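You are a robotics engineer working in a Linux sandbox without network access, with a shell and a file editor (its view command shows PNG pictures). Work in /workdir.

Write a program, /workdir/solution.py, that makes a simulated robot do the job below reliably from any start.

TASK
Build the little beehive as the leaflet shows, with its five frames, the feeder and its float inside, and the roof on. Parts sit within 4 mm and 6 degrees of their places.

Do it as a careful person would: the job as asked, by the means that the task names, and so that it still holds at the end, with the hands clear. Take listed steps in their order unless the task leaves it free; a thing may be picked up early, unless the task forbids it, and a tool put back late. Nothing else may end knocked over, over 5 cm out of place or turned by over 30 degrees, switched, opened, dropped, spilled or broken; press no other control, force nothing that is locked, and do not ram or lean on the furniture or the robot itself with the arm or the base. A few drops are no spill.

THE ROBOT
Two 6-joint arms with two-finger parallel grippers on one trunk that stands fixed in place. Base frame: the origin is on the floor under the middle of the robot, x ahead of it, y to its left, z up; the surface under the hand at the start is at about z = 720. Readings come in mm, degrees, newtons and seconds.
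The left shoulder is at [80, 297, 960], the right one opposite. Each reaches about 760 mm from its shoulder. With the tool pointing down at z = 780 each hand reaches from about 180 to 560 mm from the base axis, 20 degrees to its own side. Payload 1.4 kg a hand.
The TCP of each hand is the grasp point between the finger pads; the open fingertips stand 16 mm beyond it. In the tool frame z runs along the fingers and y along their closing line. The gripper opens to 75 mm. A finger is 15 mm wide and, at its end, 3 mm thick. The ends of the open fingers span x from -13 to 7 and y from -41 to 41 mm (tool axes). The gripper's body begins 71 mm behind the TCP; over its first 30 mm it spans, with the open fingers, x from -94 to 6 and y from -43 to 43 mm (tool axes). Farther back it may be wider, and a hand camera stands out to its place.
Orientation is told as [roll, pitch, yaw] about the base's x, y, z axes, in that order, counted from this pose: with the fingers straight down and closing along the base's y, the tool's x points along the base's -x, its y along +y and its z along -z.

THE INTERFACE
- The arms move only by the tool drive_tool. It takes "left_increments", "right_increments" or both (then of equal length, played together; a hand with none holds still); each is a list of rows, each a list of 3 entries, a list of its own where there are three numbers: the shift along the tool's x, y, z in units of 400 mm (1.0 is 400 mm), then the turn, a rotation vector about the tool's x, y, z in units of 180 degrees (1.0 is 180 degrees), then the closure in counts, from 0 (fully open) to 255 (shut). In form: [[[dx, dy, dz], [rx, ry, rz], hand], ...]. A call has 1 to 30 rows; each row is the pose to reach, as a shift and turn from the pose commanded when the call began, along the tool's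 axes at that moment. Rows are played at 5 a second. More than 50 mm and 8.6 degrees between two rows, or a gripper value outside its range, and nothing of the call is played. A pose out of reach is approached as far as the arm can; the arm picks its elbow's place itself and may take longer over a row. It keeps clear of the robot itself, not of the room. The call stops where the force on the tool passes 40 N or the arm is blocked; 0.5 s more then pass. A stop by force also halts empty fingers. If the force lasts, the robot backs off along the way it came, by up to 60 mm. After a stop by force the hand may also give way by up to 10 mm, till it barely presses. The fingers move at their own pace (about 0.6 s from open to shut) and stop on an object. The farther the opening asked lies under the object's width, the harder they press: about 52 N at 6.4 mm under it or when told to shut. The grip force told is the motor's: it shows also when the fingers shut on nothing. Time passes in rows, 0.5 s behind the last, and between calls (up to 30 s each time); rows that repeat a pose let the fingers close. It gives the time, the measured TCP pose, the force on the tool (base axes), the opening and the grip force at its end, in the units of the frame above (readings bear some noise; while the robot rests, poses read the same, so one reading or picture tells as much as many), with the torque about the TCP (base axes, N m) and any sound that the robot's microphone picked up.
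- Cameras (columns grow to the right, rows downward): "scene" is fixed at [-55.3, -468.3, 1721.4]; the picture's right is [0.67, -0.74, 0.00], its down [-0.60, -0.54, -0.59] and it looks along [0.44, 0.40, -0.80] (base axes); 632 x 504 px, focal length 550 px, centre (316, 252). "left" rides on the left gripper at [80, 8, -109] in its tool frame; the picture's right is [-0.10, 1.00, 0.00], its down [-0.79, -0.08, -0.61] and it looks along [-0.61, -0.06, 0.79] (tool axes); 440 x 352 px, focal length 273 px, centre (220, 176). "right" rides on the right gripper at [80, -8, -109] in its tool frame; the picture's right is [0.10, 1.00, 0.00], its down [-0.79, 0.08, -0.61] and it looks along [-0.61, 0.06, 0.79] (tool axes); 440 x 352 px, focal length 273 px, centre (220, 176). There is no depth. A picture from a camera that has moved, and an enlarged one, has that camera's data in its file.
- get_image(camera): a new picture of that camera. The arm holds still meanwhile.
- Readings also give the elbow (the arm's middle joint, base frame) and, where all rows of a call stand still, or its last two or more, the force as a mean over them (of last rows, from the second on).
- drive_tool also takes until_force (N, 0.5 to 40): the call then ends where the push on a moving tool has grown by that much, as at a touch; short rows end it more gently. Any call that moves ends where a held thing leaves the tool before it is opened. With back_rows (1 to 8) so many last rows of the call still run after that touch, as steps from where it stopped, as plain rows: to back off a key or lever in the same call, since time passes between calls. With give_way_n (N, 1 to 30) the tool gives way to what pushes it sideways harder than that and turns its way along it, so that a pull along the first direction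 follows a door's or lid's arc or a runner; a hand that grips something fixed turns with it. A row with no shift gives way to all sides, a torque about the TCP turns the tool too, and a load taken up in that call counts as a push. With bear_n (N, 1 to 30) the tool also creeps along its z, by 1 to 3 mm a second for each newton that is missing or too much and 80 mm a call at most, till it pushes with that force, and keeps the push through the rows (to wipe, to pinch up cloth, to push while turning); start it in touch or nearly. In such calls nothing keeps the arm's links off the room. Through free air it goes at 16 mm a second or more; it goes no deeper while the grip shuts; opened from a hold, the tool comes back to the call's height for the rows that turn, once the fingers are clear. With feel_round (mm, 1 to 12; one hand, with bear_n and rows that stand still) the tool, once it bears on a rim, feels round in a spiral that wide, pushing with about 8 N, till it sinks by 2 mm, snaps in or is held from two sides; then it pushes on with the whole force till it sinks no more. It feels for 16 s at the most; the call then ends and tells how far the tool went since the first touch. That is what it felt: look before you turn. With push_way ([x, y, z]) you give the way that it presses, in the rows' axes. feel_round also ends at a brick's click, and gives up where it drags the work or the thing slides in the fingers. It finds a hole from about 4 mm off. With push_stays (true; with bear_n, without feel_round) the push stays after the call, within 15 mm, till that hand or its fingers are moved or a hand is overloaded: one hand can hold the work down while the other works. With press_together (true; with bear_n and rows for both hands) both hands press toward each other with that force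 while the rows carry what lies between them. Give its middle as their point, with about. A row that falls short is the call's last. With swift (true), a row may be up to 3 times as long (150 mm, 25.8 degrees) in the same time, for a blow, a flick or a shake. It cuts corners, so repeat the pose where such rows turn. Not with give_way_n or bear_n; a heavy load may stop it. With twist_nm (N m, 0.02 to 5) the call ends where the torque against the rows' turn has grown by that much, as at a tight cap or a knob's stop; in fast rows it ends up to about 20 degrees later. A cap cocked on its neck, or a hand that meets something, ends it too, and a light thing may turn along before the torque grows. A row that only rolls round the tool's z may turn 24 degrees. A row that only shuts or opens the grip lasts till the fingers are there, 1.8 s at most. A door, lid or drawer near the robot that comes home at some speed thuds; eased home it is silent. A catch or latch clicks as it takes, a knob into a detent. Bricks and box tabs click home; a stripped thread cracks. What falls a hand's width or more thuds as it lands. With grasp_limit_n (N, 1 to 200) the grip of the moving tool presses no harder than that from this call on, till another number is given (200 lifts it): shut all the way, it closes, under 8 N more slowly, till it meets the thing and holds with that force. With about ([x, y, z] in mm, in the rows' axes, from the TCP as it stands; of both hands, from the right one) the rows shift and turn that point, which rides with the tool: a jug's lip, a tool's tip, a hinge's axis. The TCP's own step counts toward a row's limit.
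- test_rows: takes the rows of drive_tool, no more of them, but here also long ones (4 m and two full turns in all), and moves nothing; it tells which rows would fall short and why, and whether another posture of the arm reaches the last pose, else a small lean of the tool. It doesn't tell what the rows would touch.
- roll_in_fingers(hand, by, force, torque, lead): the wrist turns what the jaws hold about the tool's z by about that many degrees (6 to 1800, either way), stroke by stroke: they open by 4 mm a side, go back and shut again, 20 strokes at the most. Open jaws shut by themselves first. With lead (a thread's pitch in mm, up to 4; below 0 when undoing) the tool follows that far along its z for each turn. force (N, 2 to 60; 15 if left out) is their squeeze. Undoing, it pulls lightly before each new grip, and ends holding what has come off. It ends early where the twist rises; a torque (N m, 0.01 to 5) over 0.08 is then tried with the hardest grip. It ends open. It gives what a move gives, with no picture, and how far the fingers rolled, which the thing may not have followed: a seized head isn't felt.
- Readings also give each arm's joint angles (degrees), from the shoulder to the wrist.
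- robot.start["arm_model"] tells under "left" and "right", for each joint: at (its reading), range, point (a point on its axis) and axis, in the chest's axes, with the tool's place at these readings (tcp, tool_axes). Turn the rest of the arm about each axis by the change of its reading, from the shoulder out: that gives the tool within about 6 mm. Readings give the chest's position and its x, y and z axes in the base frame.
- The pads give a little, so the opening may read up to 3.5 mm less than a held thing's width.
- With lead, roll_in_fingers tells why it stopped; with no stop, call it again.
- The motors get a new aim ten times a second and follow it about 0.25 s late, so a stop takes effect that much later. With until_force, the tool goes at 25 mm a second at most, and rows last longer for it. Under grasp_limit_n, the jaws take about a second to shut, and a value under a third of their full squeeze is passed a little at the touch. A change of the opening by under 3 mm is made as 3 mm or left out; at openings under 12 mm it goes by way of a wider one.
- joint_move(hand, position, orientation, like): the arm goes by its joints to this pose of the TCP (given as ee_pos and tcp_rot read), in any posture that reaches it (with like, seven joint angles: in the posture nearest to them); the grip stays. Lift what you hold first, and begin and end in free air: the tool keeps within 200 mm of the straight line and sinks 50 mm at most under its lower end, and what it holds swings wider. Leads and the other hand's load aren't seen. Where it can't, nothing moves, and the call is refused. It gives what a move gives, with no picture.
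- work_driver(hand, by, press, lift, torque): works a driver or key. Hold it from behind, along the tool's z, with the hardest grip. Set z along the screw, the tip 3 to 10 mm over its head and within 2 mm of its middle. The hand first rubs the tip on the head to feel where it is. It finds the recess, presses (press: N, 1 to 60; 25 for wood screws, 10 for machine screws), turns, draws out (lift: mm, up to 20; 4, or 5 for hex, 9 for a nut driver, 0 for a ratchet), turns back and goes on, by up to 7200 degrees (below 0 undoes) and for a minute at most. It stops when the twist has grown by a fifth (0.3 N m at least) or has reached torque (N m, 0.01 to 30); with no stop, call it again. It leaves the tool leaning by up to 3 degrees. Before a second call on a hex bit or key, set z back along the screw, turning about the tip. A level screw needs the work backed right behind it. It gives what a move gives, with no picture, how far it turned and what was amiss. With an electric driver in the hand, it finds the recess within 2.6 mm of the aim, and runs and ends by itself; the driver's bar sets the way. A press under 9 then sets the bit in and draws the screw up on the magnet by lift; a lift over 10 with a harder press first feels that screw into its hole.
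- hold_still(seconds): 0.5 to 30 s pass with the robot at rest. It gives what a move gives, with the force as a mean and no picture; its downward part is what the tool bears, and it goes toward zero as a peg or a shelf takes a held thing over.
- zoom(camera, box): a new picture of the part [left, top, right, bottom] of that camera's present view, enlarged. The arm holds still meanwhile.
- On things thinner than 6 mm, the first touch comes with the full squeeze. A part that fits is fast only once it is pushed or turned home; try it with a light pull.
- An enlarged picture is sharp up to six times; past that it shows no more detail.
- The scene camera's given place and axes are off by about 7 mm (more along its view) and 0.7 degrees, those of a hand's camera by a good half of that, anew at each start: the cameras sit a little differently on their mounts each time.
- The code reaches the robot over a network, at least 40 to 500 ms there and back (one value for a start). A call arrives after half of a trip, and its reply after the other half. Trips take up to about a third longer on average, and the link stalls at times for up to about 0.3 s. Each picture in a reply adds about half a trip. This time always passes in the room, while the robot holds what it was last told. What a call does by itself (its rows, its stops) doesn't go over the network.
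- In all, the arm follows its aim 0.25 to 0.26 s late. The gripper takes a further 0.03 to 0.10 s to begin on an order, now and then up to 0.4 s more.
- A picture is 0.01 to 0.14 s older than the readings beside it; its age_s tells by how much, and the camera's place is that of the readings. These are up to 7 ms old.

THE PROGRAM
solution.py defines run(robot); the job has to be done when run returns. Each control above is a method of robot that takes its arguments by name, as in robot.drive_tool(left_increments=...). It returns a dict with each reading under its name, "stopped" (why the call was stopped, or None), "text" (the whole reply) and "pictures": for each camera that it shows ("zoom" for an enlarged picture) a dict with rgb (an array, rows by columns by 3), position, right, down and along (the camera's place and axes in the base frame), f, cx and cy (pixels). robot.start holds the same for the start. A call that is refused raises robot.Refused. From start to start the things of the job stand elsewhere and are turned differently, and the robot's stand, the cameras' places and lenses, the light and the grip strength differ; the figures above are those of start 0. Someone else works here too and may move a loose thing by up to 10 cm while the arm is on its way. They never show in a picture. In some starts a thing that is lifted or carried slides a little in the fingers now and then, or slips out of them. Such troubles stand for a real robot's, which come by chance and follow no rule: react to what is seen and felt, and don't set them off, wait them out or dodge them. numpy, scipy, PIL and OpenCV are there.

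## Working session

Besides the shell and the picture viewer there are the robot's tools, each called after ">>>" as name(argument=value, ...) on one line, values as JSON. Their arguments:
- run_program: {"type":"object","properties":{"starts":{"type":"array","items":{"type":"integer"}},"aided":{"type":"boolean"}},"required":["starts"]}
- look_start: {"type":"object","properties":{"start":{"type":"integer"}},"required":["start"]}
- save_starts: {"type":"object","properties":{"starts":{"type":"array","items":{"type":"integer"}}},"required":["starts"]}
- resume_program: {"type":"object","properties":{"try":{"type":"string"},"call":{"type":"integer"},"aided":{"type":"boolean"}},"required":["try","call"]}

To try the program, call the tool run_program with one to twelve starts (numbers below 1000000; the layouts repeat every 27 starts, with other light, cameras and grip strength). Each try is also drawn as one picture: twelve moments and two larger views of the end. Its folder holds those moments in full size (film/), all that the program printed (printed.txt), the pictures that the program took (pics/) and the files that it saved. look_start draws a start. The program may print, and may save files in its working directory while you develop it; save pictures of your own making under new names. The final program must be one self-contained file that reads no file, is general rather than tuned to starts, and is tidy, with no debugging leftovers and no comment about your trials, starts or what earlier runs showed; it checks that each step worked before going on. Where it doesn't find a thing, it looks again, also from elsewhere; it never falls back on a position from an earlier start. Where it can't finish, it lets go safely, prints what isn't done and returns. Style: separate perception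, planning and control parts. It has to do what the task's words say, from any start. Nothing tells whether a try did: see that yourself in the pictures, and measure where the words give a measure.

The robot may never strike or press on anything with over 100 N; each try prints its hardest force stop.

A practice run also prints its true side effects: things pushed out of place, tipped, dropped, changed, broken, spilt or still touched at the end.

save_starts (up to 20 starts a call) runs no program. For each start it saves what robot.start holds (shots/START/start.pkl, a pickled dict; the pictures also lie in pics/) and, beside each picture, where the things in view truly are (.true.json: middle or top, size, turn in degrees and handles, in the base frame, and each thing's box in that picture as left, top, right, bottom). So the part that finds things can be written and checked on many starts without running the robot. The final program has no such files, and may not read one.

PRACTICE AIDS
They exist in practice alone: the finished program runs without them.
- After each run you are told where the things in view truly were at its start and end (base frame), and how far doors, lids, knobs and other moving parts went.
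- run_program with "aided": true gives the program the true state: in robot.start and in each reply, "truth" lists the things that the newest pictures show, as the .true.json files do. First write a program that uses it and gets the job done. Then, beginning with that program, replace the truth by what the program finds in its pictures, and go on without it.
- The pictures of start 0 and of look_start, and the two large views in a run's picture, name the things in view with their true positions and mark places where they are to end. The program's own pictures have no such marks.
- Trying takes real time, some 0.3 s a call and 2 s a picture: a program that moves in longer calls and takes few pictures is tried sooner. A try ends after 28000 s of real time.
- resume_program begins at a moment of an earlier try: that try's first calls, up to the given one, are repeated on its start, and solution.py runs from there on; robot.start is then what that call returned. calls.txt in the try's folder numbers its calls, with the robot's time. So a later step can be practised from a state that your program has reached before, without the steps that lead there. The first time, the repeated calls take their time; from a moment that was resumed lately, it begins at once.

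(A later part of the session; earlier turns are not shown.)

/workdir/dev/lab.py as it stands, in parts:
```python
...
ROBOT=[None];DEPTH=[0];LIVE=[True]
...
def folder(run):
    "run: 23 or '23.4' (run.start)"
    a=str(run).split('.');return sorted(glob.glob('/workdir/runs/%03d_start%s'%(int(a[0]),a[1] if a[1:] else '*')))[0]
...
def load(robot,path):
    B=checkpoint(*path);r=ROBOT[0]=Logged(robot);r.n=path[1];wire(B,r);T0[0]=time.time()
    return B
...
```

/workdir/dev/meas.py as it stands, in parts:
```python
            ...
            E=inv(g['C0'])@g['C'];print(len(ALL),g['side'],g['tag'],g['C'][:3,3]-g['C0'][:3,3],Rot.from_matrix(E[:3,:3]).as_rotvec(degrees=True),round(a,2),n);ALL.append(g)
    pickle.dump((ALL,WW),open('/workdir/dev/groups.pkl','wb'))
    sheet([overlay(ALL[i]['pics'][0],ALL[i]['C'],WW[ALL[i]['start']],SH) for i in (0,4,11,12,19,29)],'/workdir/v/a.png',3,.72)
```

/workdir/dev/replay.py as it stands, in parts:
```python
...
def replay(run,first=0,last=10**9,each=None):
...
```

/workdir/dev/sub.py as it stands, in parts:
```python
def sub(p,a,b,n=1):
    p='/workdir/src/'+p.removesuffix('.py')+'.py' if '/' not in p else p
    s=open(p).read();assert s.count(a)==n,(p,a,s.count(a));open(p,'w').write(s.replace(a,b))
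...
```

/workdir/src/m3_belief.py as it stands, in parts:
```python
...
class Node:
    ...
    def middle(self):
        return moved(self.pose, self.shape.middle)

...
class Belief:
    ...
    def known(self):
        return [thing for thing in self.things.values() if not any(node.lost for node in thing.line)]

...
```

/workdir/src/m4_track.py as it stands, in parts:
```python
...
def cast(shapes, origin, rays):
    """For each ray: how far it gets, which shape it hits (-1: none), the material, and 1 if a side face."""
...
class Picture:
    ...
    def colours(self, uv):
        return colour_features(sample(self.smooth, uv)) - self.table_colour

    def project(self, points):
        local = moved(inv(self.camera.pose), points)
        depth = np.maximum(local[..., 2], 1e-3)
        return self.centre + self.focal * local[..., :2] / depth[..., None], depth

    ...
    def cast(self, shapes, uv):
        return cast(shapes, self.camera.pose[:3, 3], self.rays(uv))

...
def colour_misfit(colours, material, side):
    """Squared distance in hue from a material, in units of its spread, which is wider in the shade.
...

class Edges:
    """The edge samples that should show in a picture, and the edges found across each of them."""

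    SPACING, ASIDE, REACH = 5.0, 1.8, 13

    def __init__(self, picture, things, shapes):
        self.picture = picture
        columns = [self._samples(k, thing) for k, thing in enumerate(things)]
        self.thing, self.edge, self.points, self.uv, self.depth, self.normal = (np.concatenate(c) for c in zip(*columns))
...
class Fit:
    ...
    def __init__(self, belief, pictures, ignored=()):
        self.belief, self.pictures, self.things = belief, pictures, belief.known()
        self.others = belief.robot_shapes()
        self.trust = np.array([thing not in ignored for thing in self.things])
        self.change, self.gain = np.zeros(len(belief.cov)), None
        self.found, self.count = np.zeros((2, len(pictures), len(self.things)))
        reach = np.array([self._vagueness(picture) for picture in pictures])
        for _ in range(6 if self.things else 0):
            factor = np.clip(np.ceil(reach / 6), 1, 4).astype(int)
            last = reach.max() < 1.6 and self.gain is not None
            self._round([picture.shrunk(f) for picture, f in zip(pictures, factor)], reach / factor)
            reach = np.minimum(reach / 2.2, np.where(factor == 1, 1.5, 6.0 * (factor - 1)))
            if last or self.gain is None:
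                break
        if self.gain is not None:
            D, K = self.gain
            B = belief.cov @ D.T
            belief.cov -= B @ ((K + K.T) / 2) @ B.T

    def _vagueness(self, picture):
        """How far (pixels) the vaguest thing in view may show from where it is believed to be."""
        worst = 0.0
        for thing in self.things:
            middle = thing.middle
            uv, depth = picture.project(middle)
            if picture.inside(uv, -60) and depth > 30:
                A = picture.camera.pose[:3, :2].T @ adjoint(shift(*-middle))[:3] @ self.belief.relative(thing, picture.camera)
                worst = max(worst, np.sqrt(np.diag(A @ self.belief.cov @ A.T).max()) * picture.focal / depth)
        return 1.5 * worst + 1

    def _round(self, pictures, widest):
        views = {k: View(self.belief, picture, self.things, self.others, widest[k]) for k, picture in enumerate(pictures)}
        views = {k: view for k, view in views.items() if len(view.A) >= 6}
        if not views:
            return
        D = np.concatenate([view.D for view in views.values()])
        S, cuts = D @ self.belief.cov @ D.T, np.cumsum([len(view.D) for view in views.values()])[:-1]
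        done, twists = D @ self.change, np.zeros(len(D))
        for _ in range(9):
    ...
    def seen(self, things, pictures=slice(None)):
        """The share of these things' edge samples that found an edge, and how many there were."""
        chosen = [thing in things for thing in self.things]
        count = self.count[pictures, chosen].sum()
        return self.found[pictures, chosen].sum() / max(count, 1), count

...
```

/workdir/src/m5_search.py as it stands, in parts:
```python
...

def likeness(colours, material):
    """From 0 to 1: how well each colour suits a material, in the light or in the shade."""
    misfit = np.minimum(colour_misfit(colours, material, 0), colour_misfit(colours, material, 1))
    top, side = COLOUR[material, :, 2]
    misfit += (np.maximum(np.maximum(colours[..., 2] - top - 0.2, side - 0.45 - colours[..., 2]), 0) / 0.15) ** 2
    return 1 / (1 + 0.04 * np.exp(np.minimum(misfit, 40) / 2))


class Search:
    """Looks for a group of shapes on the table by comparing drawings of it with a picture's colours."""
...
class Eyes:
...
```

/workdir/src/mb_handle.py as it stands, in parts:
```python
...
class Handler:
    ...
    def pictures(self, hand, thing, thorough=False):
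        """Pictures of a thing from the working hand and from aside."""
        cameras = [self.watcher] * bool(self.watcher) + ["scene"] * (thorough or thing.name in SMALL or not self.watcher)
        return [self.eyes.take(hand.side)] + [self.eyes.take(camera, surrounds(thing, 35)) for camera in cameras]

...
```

```bash
cd /workdir; cat src/m8_site.py; sed -n 1,159p src/m1_base.py
```

```text
from m7_steps import *

# ======================================================================================
# Planning 3: where the hive should stand. No one site suits both arms for every step,
# so the hive is slid on the bench when the steps to come are easier elsewhere.
# ======================================================================================

OUTLINE = np.array([T[:2, 3] for a, b in itertools.pairwise(
    [(-117, 87), (117, 87), (117, -87), (70, -87), (70, -125), (-70, -125), (-70, -87), (-117, -87), (-117, 87)])
    for T in between(shift(*a), shift(*b), 10, 1)])
HAND_CORNERS = np.array([(x, y, z) for x, half, z in ((-94, 44, -62), (9, 44, -62), (-94, 44, -105), (9, 44, -105),
                                                       (-150, 36, -130), (-150, 36, -200), (102, 24, -103))
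                         for y in (-half, half)], float)


def ground_distance(points, thing):
    """Distance on the table from points to a thing's outline, below zero inside."""
    T, (low, high) = thing.pose, thing.shape.bounds[:, :2]
    local = (points - T[:2, 3]) @ T[:2, :2]
    x, y = np.moveaxis(np.maximum(low - local, local - high), -1, 0)
    return np.hypot(np.maximum(x, 0), np.maximum(y, 0)) + np.minimum(np.maximum(x, y), 0)


def bench_limits(belief):
    """Least and greatest x at which something may stand."""
    x = belief.things["runner rack"].pose[0, 3]
    return max(PLATFORM_FRONT + 10, x + BENCH_FRONT), x + BACKDROP.low[0, 0]


def room_to_ends(belief, outlines):
    """How far outlines stay from the bench's nearer end."""
    y = outlines[..., 1] - belief.things["runner rack"].pose[1, 3]
    return np.minimum(y - BENCH_ENDS[0], BENCH_ENDS[1] - y).min(-1)


def bystanders(belief, but):
    return [thing for thing in belief.known() if thing.parent is None and thing is not but and thing.shape is not PLATFORM]


class Sites:
    """A grid of poses to which the hive could be slid; the first is where it stands.

    Shunned gives, for each part, the sites at which no way was found for it.
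    """

    MARGIN, MOVE_COST, LATER_MOVE_COST, ASIDE_COST = 6.0, 0.7, 2.5, 0.8

    def __init__(self, belief, shunned):
        self.belief, self.shunned = belief, shunned
        floor = belief.things["floor"]
        near, far = bench_limits(belief)
        x, y = floor.pose[:2, 3]
        xs = np.arange(min(np.ceil((near + 60 - x) / 15), 0), max((far - 80 - x) / 15, 0) + 0.1)
        cells = np.array(sorted(itertools.product(xs, range(-32, 33), range(36)), key=any), int)
        poses = on_table(x + 15 * cells[:, 0], y + 10 * cells[:, 1], yaw_of(floor.pose) + 10 * cells[:, 2])
        large = [thing for thing in bystanders(belief, floor) if thing.name not in SMALL]
        roomy = np.min([ground_distance(poses[:, :2, 3], thing) for thing in large], axis=0) > 80
        cells, poses = cells[roomy], poses[roomy]
        outlines = OUTLINE @ poses[:, :2, :2].transpose(0, 2, 1) + poses[:, None, :2, 3]
        rooms = [ground_distance(outlines, thing).min(1) for thing in large]
        rooms += [outlines[..., 0].min(1) - max(PLATFORM_FRONT + 10, near - 30), far - outlines[..., 0].max(1), room_to_ends(belief, outlines)]
        free = np.all([room >= min(self.MARGIN, room[0]) for room in rooms], axis=0)
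        self.cells, self.poses, self.room = cells[free], poses[free], np.min(rooms, axis=0)[free]
        self.small = {thing: ground_distance(outlines[free], thing).min(1) for thing in bystanders(belief, floor) if thing.name in SMALL}

    def _ways(self, staying):
        """Cost of the way to each site past these small things, and each site's forerunner on it."""
        index = {cell: k for k, cell in enumerate(map(tuple, self.cells))
                 if all(self.small[thing][k] >= min(10, self.small[thing][0]) for thing in staying)}
        moves = [move for move in itertools.product((-1, 0, 1), repeat=3) if move > (0, 0, 0)]
        links = [(k, index[cell], np.linalg.norm([15 * dx, 10 * dy, 20 * da])) for (x, y, a), k in index.items()
                 for dx, dy, da in moves for cell in [(x + dx, y + dy, (a + da) % 36)] if cell in index]
        a, b, length = np.array(links + [(0, 0, 0)]).T
        a, b = a.astype(int), b.astype(int)
        tightness = 1 + (np.maximum(22 - np.min([self.room] + [self.small[thing] for thing in staying], axis=0), 0) / 10) ** 2
        graph = sparse.coo_matrix((length * (tightness[a] + tightness[b]) / 2000, (a, b)), (len(self.cells),) * 2)
        return csgraph.dijkstra(graph, directed=False, indices=0, return_predecessors=True)

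    def _leaves_room(self, thing, grips, chosen):
        """For each site and each of the chosen grips: whether the hand gets at the thing past the hive."""
        hand, room = hand_points(grips.opening)[::7], np.ones((len(self.poses), len(chosen)), bool)
        for k, tool in enumerate(thing.pose @ grips.open[chosen]):
            points = np.r_[moved(tool, hand), moved(grips.back(tool, HOVER), hand)]
            points = points[points[:, 2] < TABLE + POST_TOP + (35 if thing.name in ("cork", "roof") else 12), :2]
            near = np.linalg.norm(self.poses[:, :2, 3] - tool[:2, 3], axis=1) < 310
            local = np.abs((points - self.poses[near, None, :2, 3]) @ self.poses[near, :2, :2])
            room[near, k] = ((local[..., 0] > 125) | (local[..., 1] > 95)).all(1)
        return room

    def _ease_of_placing(self, step, side, chosen):
        """For each site and each of the chosen grips: the slack at the part's entry, with the best spin."""
        obstacles = surroundings(self.belief) + TRUNK[:1]
        if step.name == "entrance block":
            obstacles += [(thing.shape, thing.pose) for thing in self.belief.known() if thing.line[-1].name == "frame rack"]
        best = np.full((len(self.poses), len(chosen)), -np.inf)
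        for spin, fitting in zip(step.spins, step.fitting):
            entries, grasps = (self.poses @ step.entry @ spin)[:, None], step.grips.held[chosen]
            slack = np.where(fitting[chosen], slack_at(self.belief.arms[side], entries, grasps, step.stroke), -np.inf)
            site, grip = np.nonzero(slack > np.maximum(best, 0))
            goals = entries[site, 0] @ grasps[grip]
            corners = HAND_CORNERS @ goals[:, :3, :3].transpose(0, 2, 1) + goals[:, None, :3, 3]
            corners[..., :2] += SWAY * entries[site, :, :2, 2]
            for shape, T in obstacles:
                local = moved(inv(T), corners)
                near = np.nonzero(((local > shape.bounds[0] - 12) & (local < shape.bounds[1] + 12)).all(2).any(1))[0]
                hit = near[((local[near, :, None] > shape.low - 12) & (local[near, :, None] < shape.high + 12)).all(3).any((1, 2))]
                slack[site[hit], grip[hit]] = -np.inf
            best = np.maximum(best, slack)
        return best

    def _strains(self, step, gone):
        """How awkward a step is at each site (0 if easy, about 1 if just possible): as its part lies, and if it is set aside now."""
        belief, thing, grips = self.belief, self.belief.things[step.name], step.grips
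        direct, aside, fetchable = np.zeros((3, len(self.poses)))
        for side, free, slack, costs in grasps_at_hand(belief, thing, grips, gone):
            kept = np.argsort(costs - ease(slack))[:50]
            eases = ease(np.minimum(slack[kept], self._ease_of_placing(step, side, free[kept]))) - 0.5 * costs[kept]
            direct = np.maximum(direct, np.where(self._leaves_room(thing, grips, free[kept]), eases, 0).max(1))
        if thing.name in SMALL or (thing.name in ROUGH_GRIPS and direct.max() < 3):
            rough = ROUGH_GRIPS[thing.name]
            for side, free, _, _ in grasps_at_hand(belief, thing, rough, gone):
                plain = np.argsort(grips.costs)[:36]
                aside = np.maximum(aside, (ease(self._ease_of_placing(step, side, plain)) - 0.5 * grips.costs[plain]).max(1))
                fetchable += self._leaves_room(thing, rough, free[::1 + len(free) // 60]).any(1)
        wanted = min(10.0, max(direct.max(), aside.max()))
        direct, aside = (np.where(best > min(3.0, 0.7 * wanted), (np.maximum(wanted - best, 0) / 7) ** 2, 50.0) for best in (direct, aside))
        shunned = np.zeros(len(self.poses), bool)
        for k, site in enumerate(self.shunned[step.name]):
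            shunned |= np.linalg.norm((self.poses - site)[:, :2] @ [[90, 0], [0, 0], [0, 0], [0, 1]], axis=(1, 2)) < 30 + 15 * k
        at_hand = thing in self.small and not shunned[0] and any(grasps_at_hand(belief, thing, ROUGH_GRIPS[thing.name]))
        return np.minimum(direct, aside + self.ASIDE_COST + 50 * (fetchable == 0)) + 50 * shunned, aside + 50 * (not at_hand)

    def choose(self, steps):
        """The poses along which to slide the hive before these steps, and the small things to set aside first."""
        things = [self.belief.things[step.name] for step in steps]
        hive = self.belief.family(self.belief.things["floor"])
        strains = [self._strains(step, hive + things[:k]) for k, step in enumerate(steps)]
        plans = []
        for aside in itertools.chain(*(itertools.combinations(self.small, count) for count in range(len(self.small) + 1))):
            cost, forerunner = self._ways([thing for thing in self.small if thing not in aside])
            later = np.zeros(len(self.poses))
            for thing, strain in zip(things[::-1], strains[::-1]):
                here = strain[thing in aside] + later
                later = np.minimum(here, (here + 0.5 * cost).min() + self.LATER_MOVE_COST * (4 if thing.name in ("cork", "roof") else 1))
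            cost = cost + here + self.MOVE_COST * (cost > 0) + self.ASIDE_COST * len(aside)
            plans.append((cost.min(), cost.argmin(), forerunner, aside))
        _, site, forerunner, aside = min(plans, key=lambda plan: plan[0])
        path = [site]
        while path[0]:
            path.insert(0, forerunner[path[0]])
        return self.poses[path], aside


def plan_slide(belief, path):
    """The hand, the part that it grips, its grips and the grasp (hive axes) that go farthest along the path, and how far."""
    floor = belief.things["floor"]
    family = belief.family(floor)
    posts = [shift(x * END_WALL_X, y * LONG_WALL_Y, POST_TOP - 26) for x in (-1, 1) for y in (-1, 1)]
    handles = [(floor, Grips(21.6, 44, posts, yaws=range(0, 360, 90), leans=(-10, 0, 10, 20, 30)))]
    handles += [(thing, Grips(10, 22, [shift(0, 0, 99)], (0, -30, 30))) for thing in family if "wall" in thing.name]
    handles += [(thing, STEP[thing.name].grips) for thing in family if thing.name == "crown board"]
    options = []
    for (thing, grips), (side, arm) in itertools.product(handles, belief.arms.items()):
        grasps = inv(floor.pose) @ thing.pose @ grips.held
        slack = np.minimum.accumulate(slack_over(arm, path[:, None] @ grasps, HOVER))
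        for grasp, cost, left in zip(grasps, grips.costs, slack.T):
            reach = int((left > 4).sum())
            if reach > 1:
                cost += 12 * (thing.name in ("back wall", "front wall", "crown board"))  # these would shift in their seats
                options.append((3 * reach + ease(left[reach - 1]) - cost, side, thing, grips, grasp, reach))
    for _, side, thing, grips, grasp, reach in sorted(options, key=lambda option: -option[0]):
        if Space(belief, side, grips.opening).alone().room(floor.pose @ grasp, 3) > 1.5:
            space = Space(belief, side, grips.opening, ignore=family).alone()
            if all(space.room(T @ grasp, 12) > 10 for T in path[1:reach]):
                return side, thing, grips, grasp, reach
    return None


def spots_aside(belief, step, path):
    """Free poses on the bench for a part, clear of the hive's path, the best first.

    With them come their costs, and whether one arm reaches both the spot and the part's place.
    """
    thing, grips = belief.things[step.name], step.grips
    near, far = bench_limits(belief)
    x, y, yaw = (g.ravel() for g in np.meshgrid(np.arange(near + 40, far, 25), np.arange(-800, 801, 25), np.arange(0, 180, 45)))
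    poses = on_table(x, y, yaw + yaw_of(thing.pose))
    outline = SKIN[thing.shape][::7, :2] @ poses[:, :2, :2].transpose(0, 2, 1) + poses[:, None, :2, 3]
    others = [other for other in bystanders(belief, thing) if other.name != "floor"]
    room = np.min([ground_distance(outline, other).min(1) for other in others] + [room_to_ends(belief, outline)], axis=0)
    off_path = np.linalg.norm(poses[:, None, :2, 3] - path[:, :2, 3], axis=2) - np.linalg.norm(OUTLINE, axis=1).max() - thing.shape.bounds[1, 0]
    free = (room > 20) & (off_path.min(1) > 15) & (outline[..., 0].min(1) > near + 20) & (outline[..., 0].max(1) < far + 60)
    poses, room, off_site = poses[free], room[free], off_path[free, -1]
    merit, handy = np.zeros(len(poses)), np.zeros(len(poses), bool)
    for arm in belief.arms.values():
        placing = np.where(step.fitting, slack_at(arm, (path[-1] @ step.entry @ step.spins)[:, None], grips.held, step.stroke), 0).max(0)
        picking = slack_over(arm, poses[:, None] @ grips.held, HOVER)
        merit = np.maximum(merit, ease(np.minimum(picking, np.maximum(placing, 3))).max(1) / 12 + 0.5 * (picking > 8).mean(1))
        handy |= (np.minimum(picking, placing) > 6).any(1)
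    x, way = poses[:, 0, 3], np.linalg.norm(poses[:, :2, 3] - thing.pose[:2, 3], axis=1)
    merit += (np.minimum(room, 120) + np.minimum(off_site, 110) + np.minimum(far - x, 140)) / 150 + np.minimum(x, 290) / 100
    costs = 25 * (way / 700 + 0.3 * (way < 40) - merit - 0.6 * handy)
    best = np.argsort(costs)[:600]
    return poses[best], costs[best], handy[best]
"""Builds the little beehive with two arms.

Parts of this file, in order: geometry, the kit's shapes, perception (belief, tracking, search),
planning, control, and the job itself. Units are mm, degrees (radians in twists) and seconds.
"""
import contextlib
import functools
import itertools

import cv2
import numpy as np
from scipy import linalg, sparse
from scipy.sparse import csgraph

# ======================================================================================
# Geometry: poses are 4x4 matrices, twists are (shift, rotation vector)
# ======================================================================================

TABLE = 720.0
SIDES = ("left", "right")
DEG = np.pi / 180


def step(twist):
    T = np.eye(4)
    T[:3, :3] = cv2.Rodrigues(np.array(twist[3:], float))[0]
    T[:3, 3] = twist[:3]
    return T


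def step_within(twist, limits):
    return step(np.clip(twist, -limits, limits))


def twist_of(T):
    R = T[:3, :3]
    axis = np.array([R[2, 1] - R[1, 2], R[0, 2] - R[2, 0], R[1, 0] - R[0, 1]]) / 2
    if np.trace(R) < 2.999:
        axis = cv2.Rodrigues(np.ascontiguousarray(R))[0].ravel()
    return np.r_[T[:3, 3], axis]


def shift(x=0.0, y=0.0, z=0.0):
    T = np.eye(4)
    T[:3, 3] = x, y, z
    return T


def turn(axis, degrees):
    """Turn about the axis 'x', 'y' or 'z'; an array of angles gives an array of poses."""
    i, j = {"x": (1, 2), "y": (2, 0), "z": (0, 1)}[axis]
    angle = np.asarray(degrees, float) * DEG
    T = np.tile(np.eye(4), angle.shape + (1, 1))
    T[..., i, i] = T[..., j, j] = np.cos(angle)
    T[..., j, i] = np.sin(angle)
    T[..., i, j] = -np.sin(angle)
    return T


def inv(T):
    out = np.eye(4)
    out[:3, :3] = T[:3, :3].T
    out[:3, 3] = -T[:3, 3] @ T[:3, :3]
    return out


def moved(T, points):
    return np.asarray(points, float) @ T[:3, :3].T + T[:3, 3]


def adjoint(T):
    """Takes a twist in the axes of T to one in the base frame."""
    R, (x, y, z) = T[:3, :3], T[:3, 3]
    A = np.zeros((6, 6))
    A[:3, :3] = A[3:, 3:] = R
    A[:3, 3:] = np.array([[0, -z, y], [z, 0, -x], [-y, x, 0]]) @ R
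    return A


def gap(A, B):
    """Distance (mm) and angle (degrees) between two poses."""
    twist = twist_of(inv(A) @ B)
    return np.linalg.norm(twist[:3]), np.linalg.norm(twist[3:]) / DEG


def between(A, B, mm, degrees):
    """Poses on the straight way from A (left out) to B, in steps of at most this size."""
    distance, angle = gap(A, B)
    count = max(1, int(np.ceil(max(distance / mm, angle / degrees))))
    twist = twist_of(inv(A) @ B)
    return [A @ step(twist * k / count) for k in range(1, count + 1)]


def yaw_of(T):
    return np.arctan2(T[1, 0], T[0, 0]) / DEG


def on_table(x, y, yaw=0.0):
    """A pose on the table; arrays give an array of poses."""
    T = turn("z", yaw)
    T[..., 0, 3], T[..., 1, 3], T[..., 2, 3] = x, y, TABLE
    return T


def lifted(T, height):
    return shift(0, 0, height) @ T


DOWN = turn("y", 180)


def pose_from_reading(position, rpy):
    return shift(*position) @ turn("z", rpy[2]) @ turn("y", rpy[1]) @ turn("x", rpy[0]) @ DOWN


# The arm: each joint as (offset from the one before, axis); the fingers lie beside the roll axis.
UPPER_ARM, FOREARM, ELBOW_OFFSET, WRIST, HAND, HAND_OFFSET = 264.0, 245.0, 60.0, 73.9, 166.5, 44.0
JOINTS = (((0, 0, 0), "z"), ((20, 0, 0), "y"), ((0, 0, UPPER_ARM), "y"),
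          ((-ELBOW_OFFSET, 0, FOREARM), "y"), ((0, 0, WRIST), "x"), ((0, 0, 0), "z"))
SHOULDER = {"left": np.array([60.0, 300.0, 960.0]), "right": np.array([60.0, -300.0, 960.0])}
JOINT_LOW = np.array([-110.0, -88.0, 26.0, -88.0, -88.0, -118.0])
JOINT_HIGH = np.array([110.0, 118.0, 175.0, 88.0, 88.0, 118.0])


def link_poses(base, angles):
    """The poses of the six links and, last, of the tool."""
    poses = [base]
    for (offset, axis), angle in zip(JOINTS, angles):
        poses.append(poses[-1] @ shift(*offset) @ turn(axis, angle))
    return poses[1:] + [poses[-1] @ shift(HAND_OFFSET, 0, HAND)]


def tool_at(side, angles):
    return link_poses(shift(*SHOULDER[side]), angles)[-1]


def joint_angles(side, tool):
    """Joint angles for one tool pose or many; the arm is stretched toward what is out of reach."""
    across, fingers, position = (np.moveaxis(tool[..., :3, k], -1, 0) for k in (0, 2, 3))
    x, y, z = (position[k] - HAND * fingers[k] - HAND_OFFSET * across[k] - SHOULDER[side][k] for k in range(3))
    pan = np.arctan2(y, x)
    cos, sin = np.cos(pan), np.sin(pan)
    swing = np.arcsin(np.clip(sin * fingers[0] - cos * fingers[1], -1, 1))
    pitch = np.arctan2(cos * fingers[0] + sin * fingers[1], fingers[2]) % (2 * np.pi)
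    out = np.hypot(x, y) - JOINTS[1][0][0] - WRIST * np.sin(pitch)
    up = z - WRIST * np.cos(pitch)
    lower = np.hypot(FOREARM, ELBOW_OFFSET)
    bend = np.arccos(np.clip((out ** 2 + up ** 2 - UPPER_ARM ** 2 - lower ** 2) / (2 * UPPER_ARM * lower), -1, 1))
    lift = np.arctan2(out, up) - np.arctan2(lower * np.sin(bend), UPPER_ARM + lower * np.cos(bend))
    elbow = bend + np.arctan2(ELBOW_OFFSET, FOREARM)
    radial, sideways = cos * across[0] + sin * across[1], cos * across[1] - sin * across[0]
    roll = np.arctan2(np.cos(swing) * sideways + np.sin(swing) * (np.sin(pitch) * radial + np.cos(pitch) * across[2]),
                      np.cos(pitch) * radial - np.sin(pitch) * across[2])
    return np.stack([pan, lift, elbow, pitch - lift - elbow, swing, roll], -1) / DEG


def slack(angles):
    """How many degrees the tightest joint has left; the elbow's last ones count half, as they add little reach."""
    return np.minimum((angles - JOINT_LOW) * [1, 1, 0.5, 1, 1, 1], JOINT_HIGH - angles).min(-1)
```

```bash
cd /workdir/src; cat ../dev/sub.py; cat > /tmp/e1.py <<'E'
import sys;sys.path.insert(0,'/workdir/dev')
from sub import *
L='''def likeness(colours, material):
    """From 0 to 1: how well each colour suits a material, in the light or in the shade."""
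    misfit = np.minimum(colour_misfit(colours, material, 0), colour_misfit(colours, material, 1))
    top, side = COLOUR[material, :, 2]
    misfit += (np.maximum(np.maximum(colours[..., 2] - top - 0.2, side - 0.45 - colours[..., 2]), 0) / 0.15) ** 2
    return 1 / (1 + 0.04 * np.exp(np.minimum(misfit, 40) / 2))


'''
sub('m5_search.py',L,'')
sub('m4_track.py','class Edges:',L+'class Edges:')
sub('m4_track.py','''            belief.cov -= B @ ((K + K.T) / 2) @ B.T
''','''            belief.cov -= B @ ((K + K.T) / 2) @ B.T
        for k, j in zip(*np.nonzero(self.count)):
            if self.things[j].name in SMALL:
                self.found[k, j] *= self._filled(pictures[k], j)

    def _filled(self, picture, j):
        """From 0 to 1: whether a small thing's colour fills its outline and ends there, since its few edges could be anything's."""
        thing = self.things[j]
        outline = picture.project(thing.corners)[0]
        margin = 0.25 * np.ptp(outline, axis=0).min() + 3
        low, high = np.clip([outline.min(0) - margin, outline.max(0) + margin], 0, picture.size)
        spacing = max(1.0, np.sqrt(np.prod(high - low)) / 40)
        pixels = picture.pixels(spacing, low, high)
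        if pixels.size < 50:
            return 1.0
        owner = picture.cast([(other.shape, other.pose) for other in self.things] + self.others, pixels.reshape(-1, 2))[1].reshape(pixels.shape[:2])
        away = spacing * cv2.distanceTransform((owner != j).astype(np.uint8), cv2.DIST_L2, 3)
        alike = likeness(picture.colours(pixels), thing.shape.material[0])
        inside, around = alike[owner == j], alike[(owner < 0) & (away > 2) & (away < margin) & (thing.parent is None)]
        return np.clip((inside.sum() + 1) / (len(inside) + 1) - 2 * around.sum() / (len(around) + 1), 0, 0.4) / 0.4
''')
E
python3 /tmp/e1.py; cd ../dev; cat > t39.py <<'E'
"t39.py run first last: replay, printing logs and small things' shares"
from replay import *
os.chdir('/tmp');builtins.log=lambda *a:print(ROBOT[0].n,*a)
def each(B,n,s,truth):
    print(n,*['%s %.2f/%d %s'%(t.name[:5],*s.seen([t]),t.middle.round()) for t in B.belief.known() if t.name in SMALL and s.seen([t])[1]],flush=True)
replay(sys.argv[1],int(sys.argv[2]),int(sys.argv[3]),each)
E
export OMP_NUM_THREADS=1; (python3 t39.py 46.170 0 66 > /tmp/a.txt 2>&1 &); python3 t39.py 46.168 600 632; python3 t39.py 46.172 650 674; sleep 15; cat /tmp/a.txt
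```

```text
def sub(p,a,b,n=1):
    p='/workdir/src/'+p.removesuffix('.py')+'.py' if '/' not in p else p
    s=open(p).read();assert s.count(a)==n,(p,a,s.count(a));open(p,'w').write(s.replace(a,b))
def cut(p,a,b,new):
    "replace from marker a up to marker b (None: end)"
    p='/workdir/src/'+p.removesuffix('.py')+'.py' if '/' not in p else p
    s=open(p).read();i=s.index(a);j=len(s) if b is None else s.index(b,i);open(p,'w').write(s[:i]+new+s[j:])
606 float 0.82/65 [209.  -0. 726.] cork 0.84/18 [244. -99. 732.]
609 float 0.83/84 [209.  -0. 726.]
612 float 0.88/59 [209.  -1. 762.] cork 0.87/8 [244. -99. 732.]
618 entra 0.88/35 [276. 270. 750.] float 0.81/111 [272. 154. 870.] cork 0.91/17 [244. -99. 732.]
622 entra 0.89/73 [276. 270. 750.] float 0.84/150 [274. 155. 845.] cork 0.91/13 [244. -99. 732.]
626 entra 0.89/71 [276. 270. 750.] float 0.80/150 [273. 156. 846.] cork 0.91/13 [244. -99. 732.]
630 choose float 0.58/48 0.51/177
654 float 0.78/64 [ 332. -217.  726.]
657 float 0.82/67 [ 332. -217.  726.]
660 float 0.90/50 [ 332. -218.  764.]
665 entra 0.81/2 [389.  99. 750.] float 0.77/167 [328.   3. 869.]
669 entra 0.78/10 [389.  99. 750.] float 0.79/99 [328.   3. 845.]
673 choose float 0.01/36 0.45/177
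3
5
7
9
11
13
15
17 front [60.83 29.14]
17
19
21
23
26
28
30
32
34
37
39 cork 0.00/23 [ 690. -474.  732.]
41
43 entra 0.64/27 [181. 229. 735.]
45 cork 0.00/14 [ 689. -474.  732.]
47 float 0.87/29 [ 209. -296.  726.]
50 front [72.62 32.62]
50 entra 0.71/23 [181. 229. 735.]
52 entra 0.81/32 [181. 229. 735.]
```

```bash
cd /workdir/dev; cat > t40.py <<'E'
"t40.py run first last: per-picture shares in choose"
from replay import *
os.chdir('/tmp');builtins.log=lambda *a:print(ROBOT[0].n,*a)
f=Eyes._fit;on=[None]
def _fit(s,pics):
    r=f(s,pics)
    if on[0]: t=on[0];print('   ',[(p.camera.name[:5],'%.2f/%d'%r.seen([t],k),'%.2f'%r._filled(p,r.things.index(t))) for k,p in enumerate(pics)],tw(inv(s.belief.things['floor'].pose)@t.pose))
    return r
Eyes._fit=_fit;c=Eyes.choose
def choose(s,p,t,g):
    on[0]=t;print([tw(x[1]) for x in g]);r=c(s,p,t,g);on[0]=None;return r
Eyes.choose=choose
replay(sys.argv[1],int(sys.argv[2]),int(sys.argv[3]))
E
export OMP_NUM_THREADS=1;python3 t40.py 46.168 600 632; python3 t40.py 46.172 650 674
```

```text
[array([-0.42,  0.26,  5.6 ,  0.2 , -0.2 ,  0.03]), array([ 74.93,   0.05, 119.28,  -0.43,   0.07, -89.11])]
    [('left ', '0.58/48', '0.88'), ('right', '0.00/0', '1.00'), ('scene', '0.00/0', '1.00')] [ 73.99   0.36  32.69  -0.29  -0.22 -90.39]
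    [('left ', '0.09/68', '0.37'), ('right', '0.76/109', '1.00'), ('scene', '0.00/0', '1.00')] [ 67.52   0.79 128.86  -5.48   7.54 -90.38]
630 choose float 0.58/48 0.51/177
[array([-1.86, -0.35,  5.6 , -0.3 ,  0.32, -0.15]), array([ 73.62,   0.58, 118.39,  -0.05,   0.4 , -90.05])]
    [('right', '0.00/32', '0.01'), ('left ', '0.00/0', '1.00'), ('scene', '0.09/4', '0.23')] [ 73.55   0.32  33.4   -0.13   0.46 -89.97]
    [('right', '0.02/62', '0.07'), ('left ', '0.83/93', '1.00'), ('scene', '0.03/22', '0.16')] [ 71.68  -3.58 118.74  -2.28   2.44 -90.19]
673 choose float 0.01/36 0.45/177
```

```bash
cd /workdir/dev; cat > t41.py <<'E'
import pickle,sys,cv2,numpy as np
from lab import folder
class V(pickle.Unpickler):
    def persistent_load(s,p): return p
def pics(run,want):
    o=open(folder(run)+'/ops.bin','rb');out={}
    while True:
        try: n,cls,name,a,k,truth=V(o).load()
        except EOFError: return out
        if name in('explain','choose'):
            for j,p in enumerate(a[0]):
                m=n-len(a[0])+1+j
                if m in want: out[m]=cv2.imdecode(np.frombuffer(p[2],np.uint8),1)
if __name__=='__main__':
    P=pics('46.167',{108,110,119,121,130,133,139,742,745,748})
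    ims=[cv2.resize(P[k][90:230,150:300],None,fx=3,fy=3,interpolation=cv2.INTER_CUBIC) for k in sorted(P)][:9]
    cv2.imwrite('/workdir/v/a.png',np.vstack([np.hstack(ims[i:i+3]) for i in (0,3,6)])[...,::-1]);print(sorted(P))
E
OMP_NUM_THREADS=1 python3 t41.py; grep -h -A12 '"feed hole cork"' ../shots/0/pics/*scene*.true.json | head -30; grep -n -i "cork" pgeo.py P.json | head
```

```text
[108, 110, 119, 121, 130, 133, 139, 742, 745, 748]
{"time_s": 0.0, "things": [{"name": "hive floor", "centre": [484.0, 206.0, 785.0], "size": [234.0, 212.0, 130.0], "yaw": 179.0, "tilt": 0, "foot_top_z": [720.0, 850.0], "box": [194, 132, 327, 265]}, {"name": "hive end wall", "centre": [475.0, 543.0, 785.0], "size": [10.0, 138.0, 115.0], "yaw": -90.0, "tilt": 0, "foot_top_z": [728.0, 843.0]}, {"name": "hive front wall", "centre": [475.0, 499.0, 785.0], "size": [198.0, 23.0, 115.0], "yaw": 0.0, "tilt": 0, "foot_top_z": [728.0, 843.0], "box": [132, 97, 202, 166]}, {"name": "hive back wall", "centre": [475.0, 446.0, 785.0], "size": [198.0, 23.0, 115.0], "yaw": 0.0, "tilt": 0, "foot_top_z": [728.0, 843.0], "box": [147, 106, 218, 176]}, {"name": "notched runner", "centre": [475.0, 403.0, 743.0], "size": [180.0, 4.0, 30.0], "yaw": 0.0, "tilt": 0, "foot_top_z": [728.0, 758.0], "box": [171, 144, 229, 189]}, {"name": "notched runner", "centre": [475.0, 370.0, 743.0], "size": [180.0, 4.0, 30.0], "yaw": 0.0, "tilt": 0, "foot_top_z": [728.0, 758.0], "box": [180, 150, 237, 196]}, {"name": "comb frame", "centre": [505.0, 28.0, 774.0], "size": [20.0, 138.0, 93.0], "yaw": -90.0, "tilt": 0, "foot_top_z": [728.0, 821.0], "box": [298, 198, 345, 259]}, {"name": "comb frame", "centre": [505.0, -12.0, 774.0], "size": [20.0, 138.0, 93.0], "yaw": -90.0, "tilt": 0, "foot_top_z": [728.0, 821.0], "box": [312, 207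, 360, 269]}, {"name": "comb frame", "centre": [505.0, -52.0, 774.0], "size": [20.0, 138.0, 93.0], "yaw": -90.0, "tilt": 0, "foot_top_z": [728.0, 821.0], "box": [327, 217, 374, 277]}, {"name": "comb frame", "centre": [505.0, -92.0, 774.0], "size": [20.0, 138.0, 93.0], "yaw": -90.0, "tilt": 0, "foot_top_z": [728.0, 821.0], "box": [342, 227, 389, 287]}, {"name": "comb frame", "centre": [505.0, -132.0, 774.0], "size": [20.0, 138.0, 93.0], "yaw": -90.0, "tilt": 0, "foot_top_z": [728.0, 821.0], "box": [357, 237, 405, 288]}, {"name": "syrup feeder", "centre": [505.0, -172.0, 774.0], "size": [22.0, 138.0, 93.0], "yaw": -90.0, "tilt": 0, "foot_top_z": [728.0, 821.0], "box": [376, 247, 420, 288]}, {"name": "feeder float", "centre": [348.0, -11.0, 726.0], "size": [12.0, 96.0, 12.0], "yaw": -3.0, "tilt": 0, "foot_top_z": [720.0, 732.0], "box": [269, 282, 301, 312]}, {"name": "entrance block", "centre": [309.0, 352.0, 735.0], "size": [80.0, 12.0, 30.0], "yaw": -97.0, "tilt": 0, "foot_top_z": [720.0, 750.0], "box": [150, 203, 175, 233]}, {"name": "crown board", "centre": [557.0, 755.0, 734.0], "size": [232.0, 172.0, 28.0], "yaw": 158.0, "tilt": 0, "foot_top_z": [720.0, 748.0], "box": [94, 71, 190, 127]}, {"name": "feed hole cork", "centre": [317.0, 80.0, 732.0], "size": [34.0, 34.0, 24.0], "yaw": 24.0, "tilt": 0, "foot_top_z": [720.0, 744.0], "box": [237, 272, 254, 289]}]}
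```

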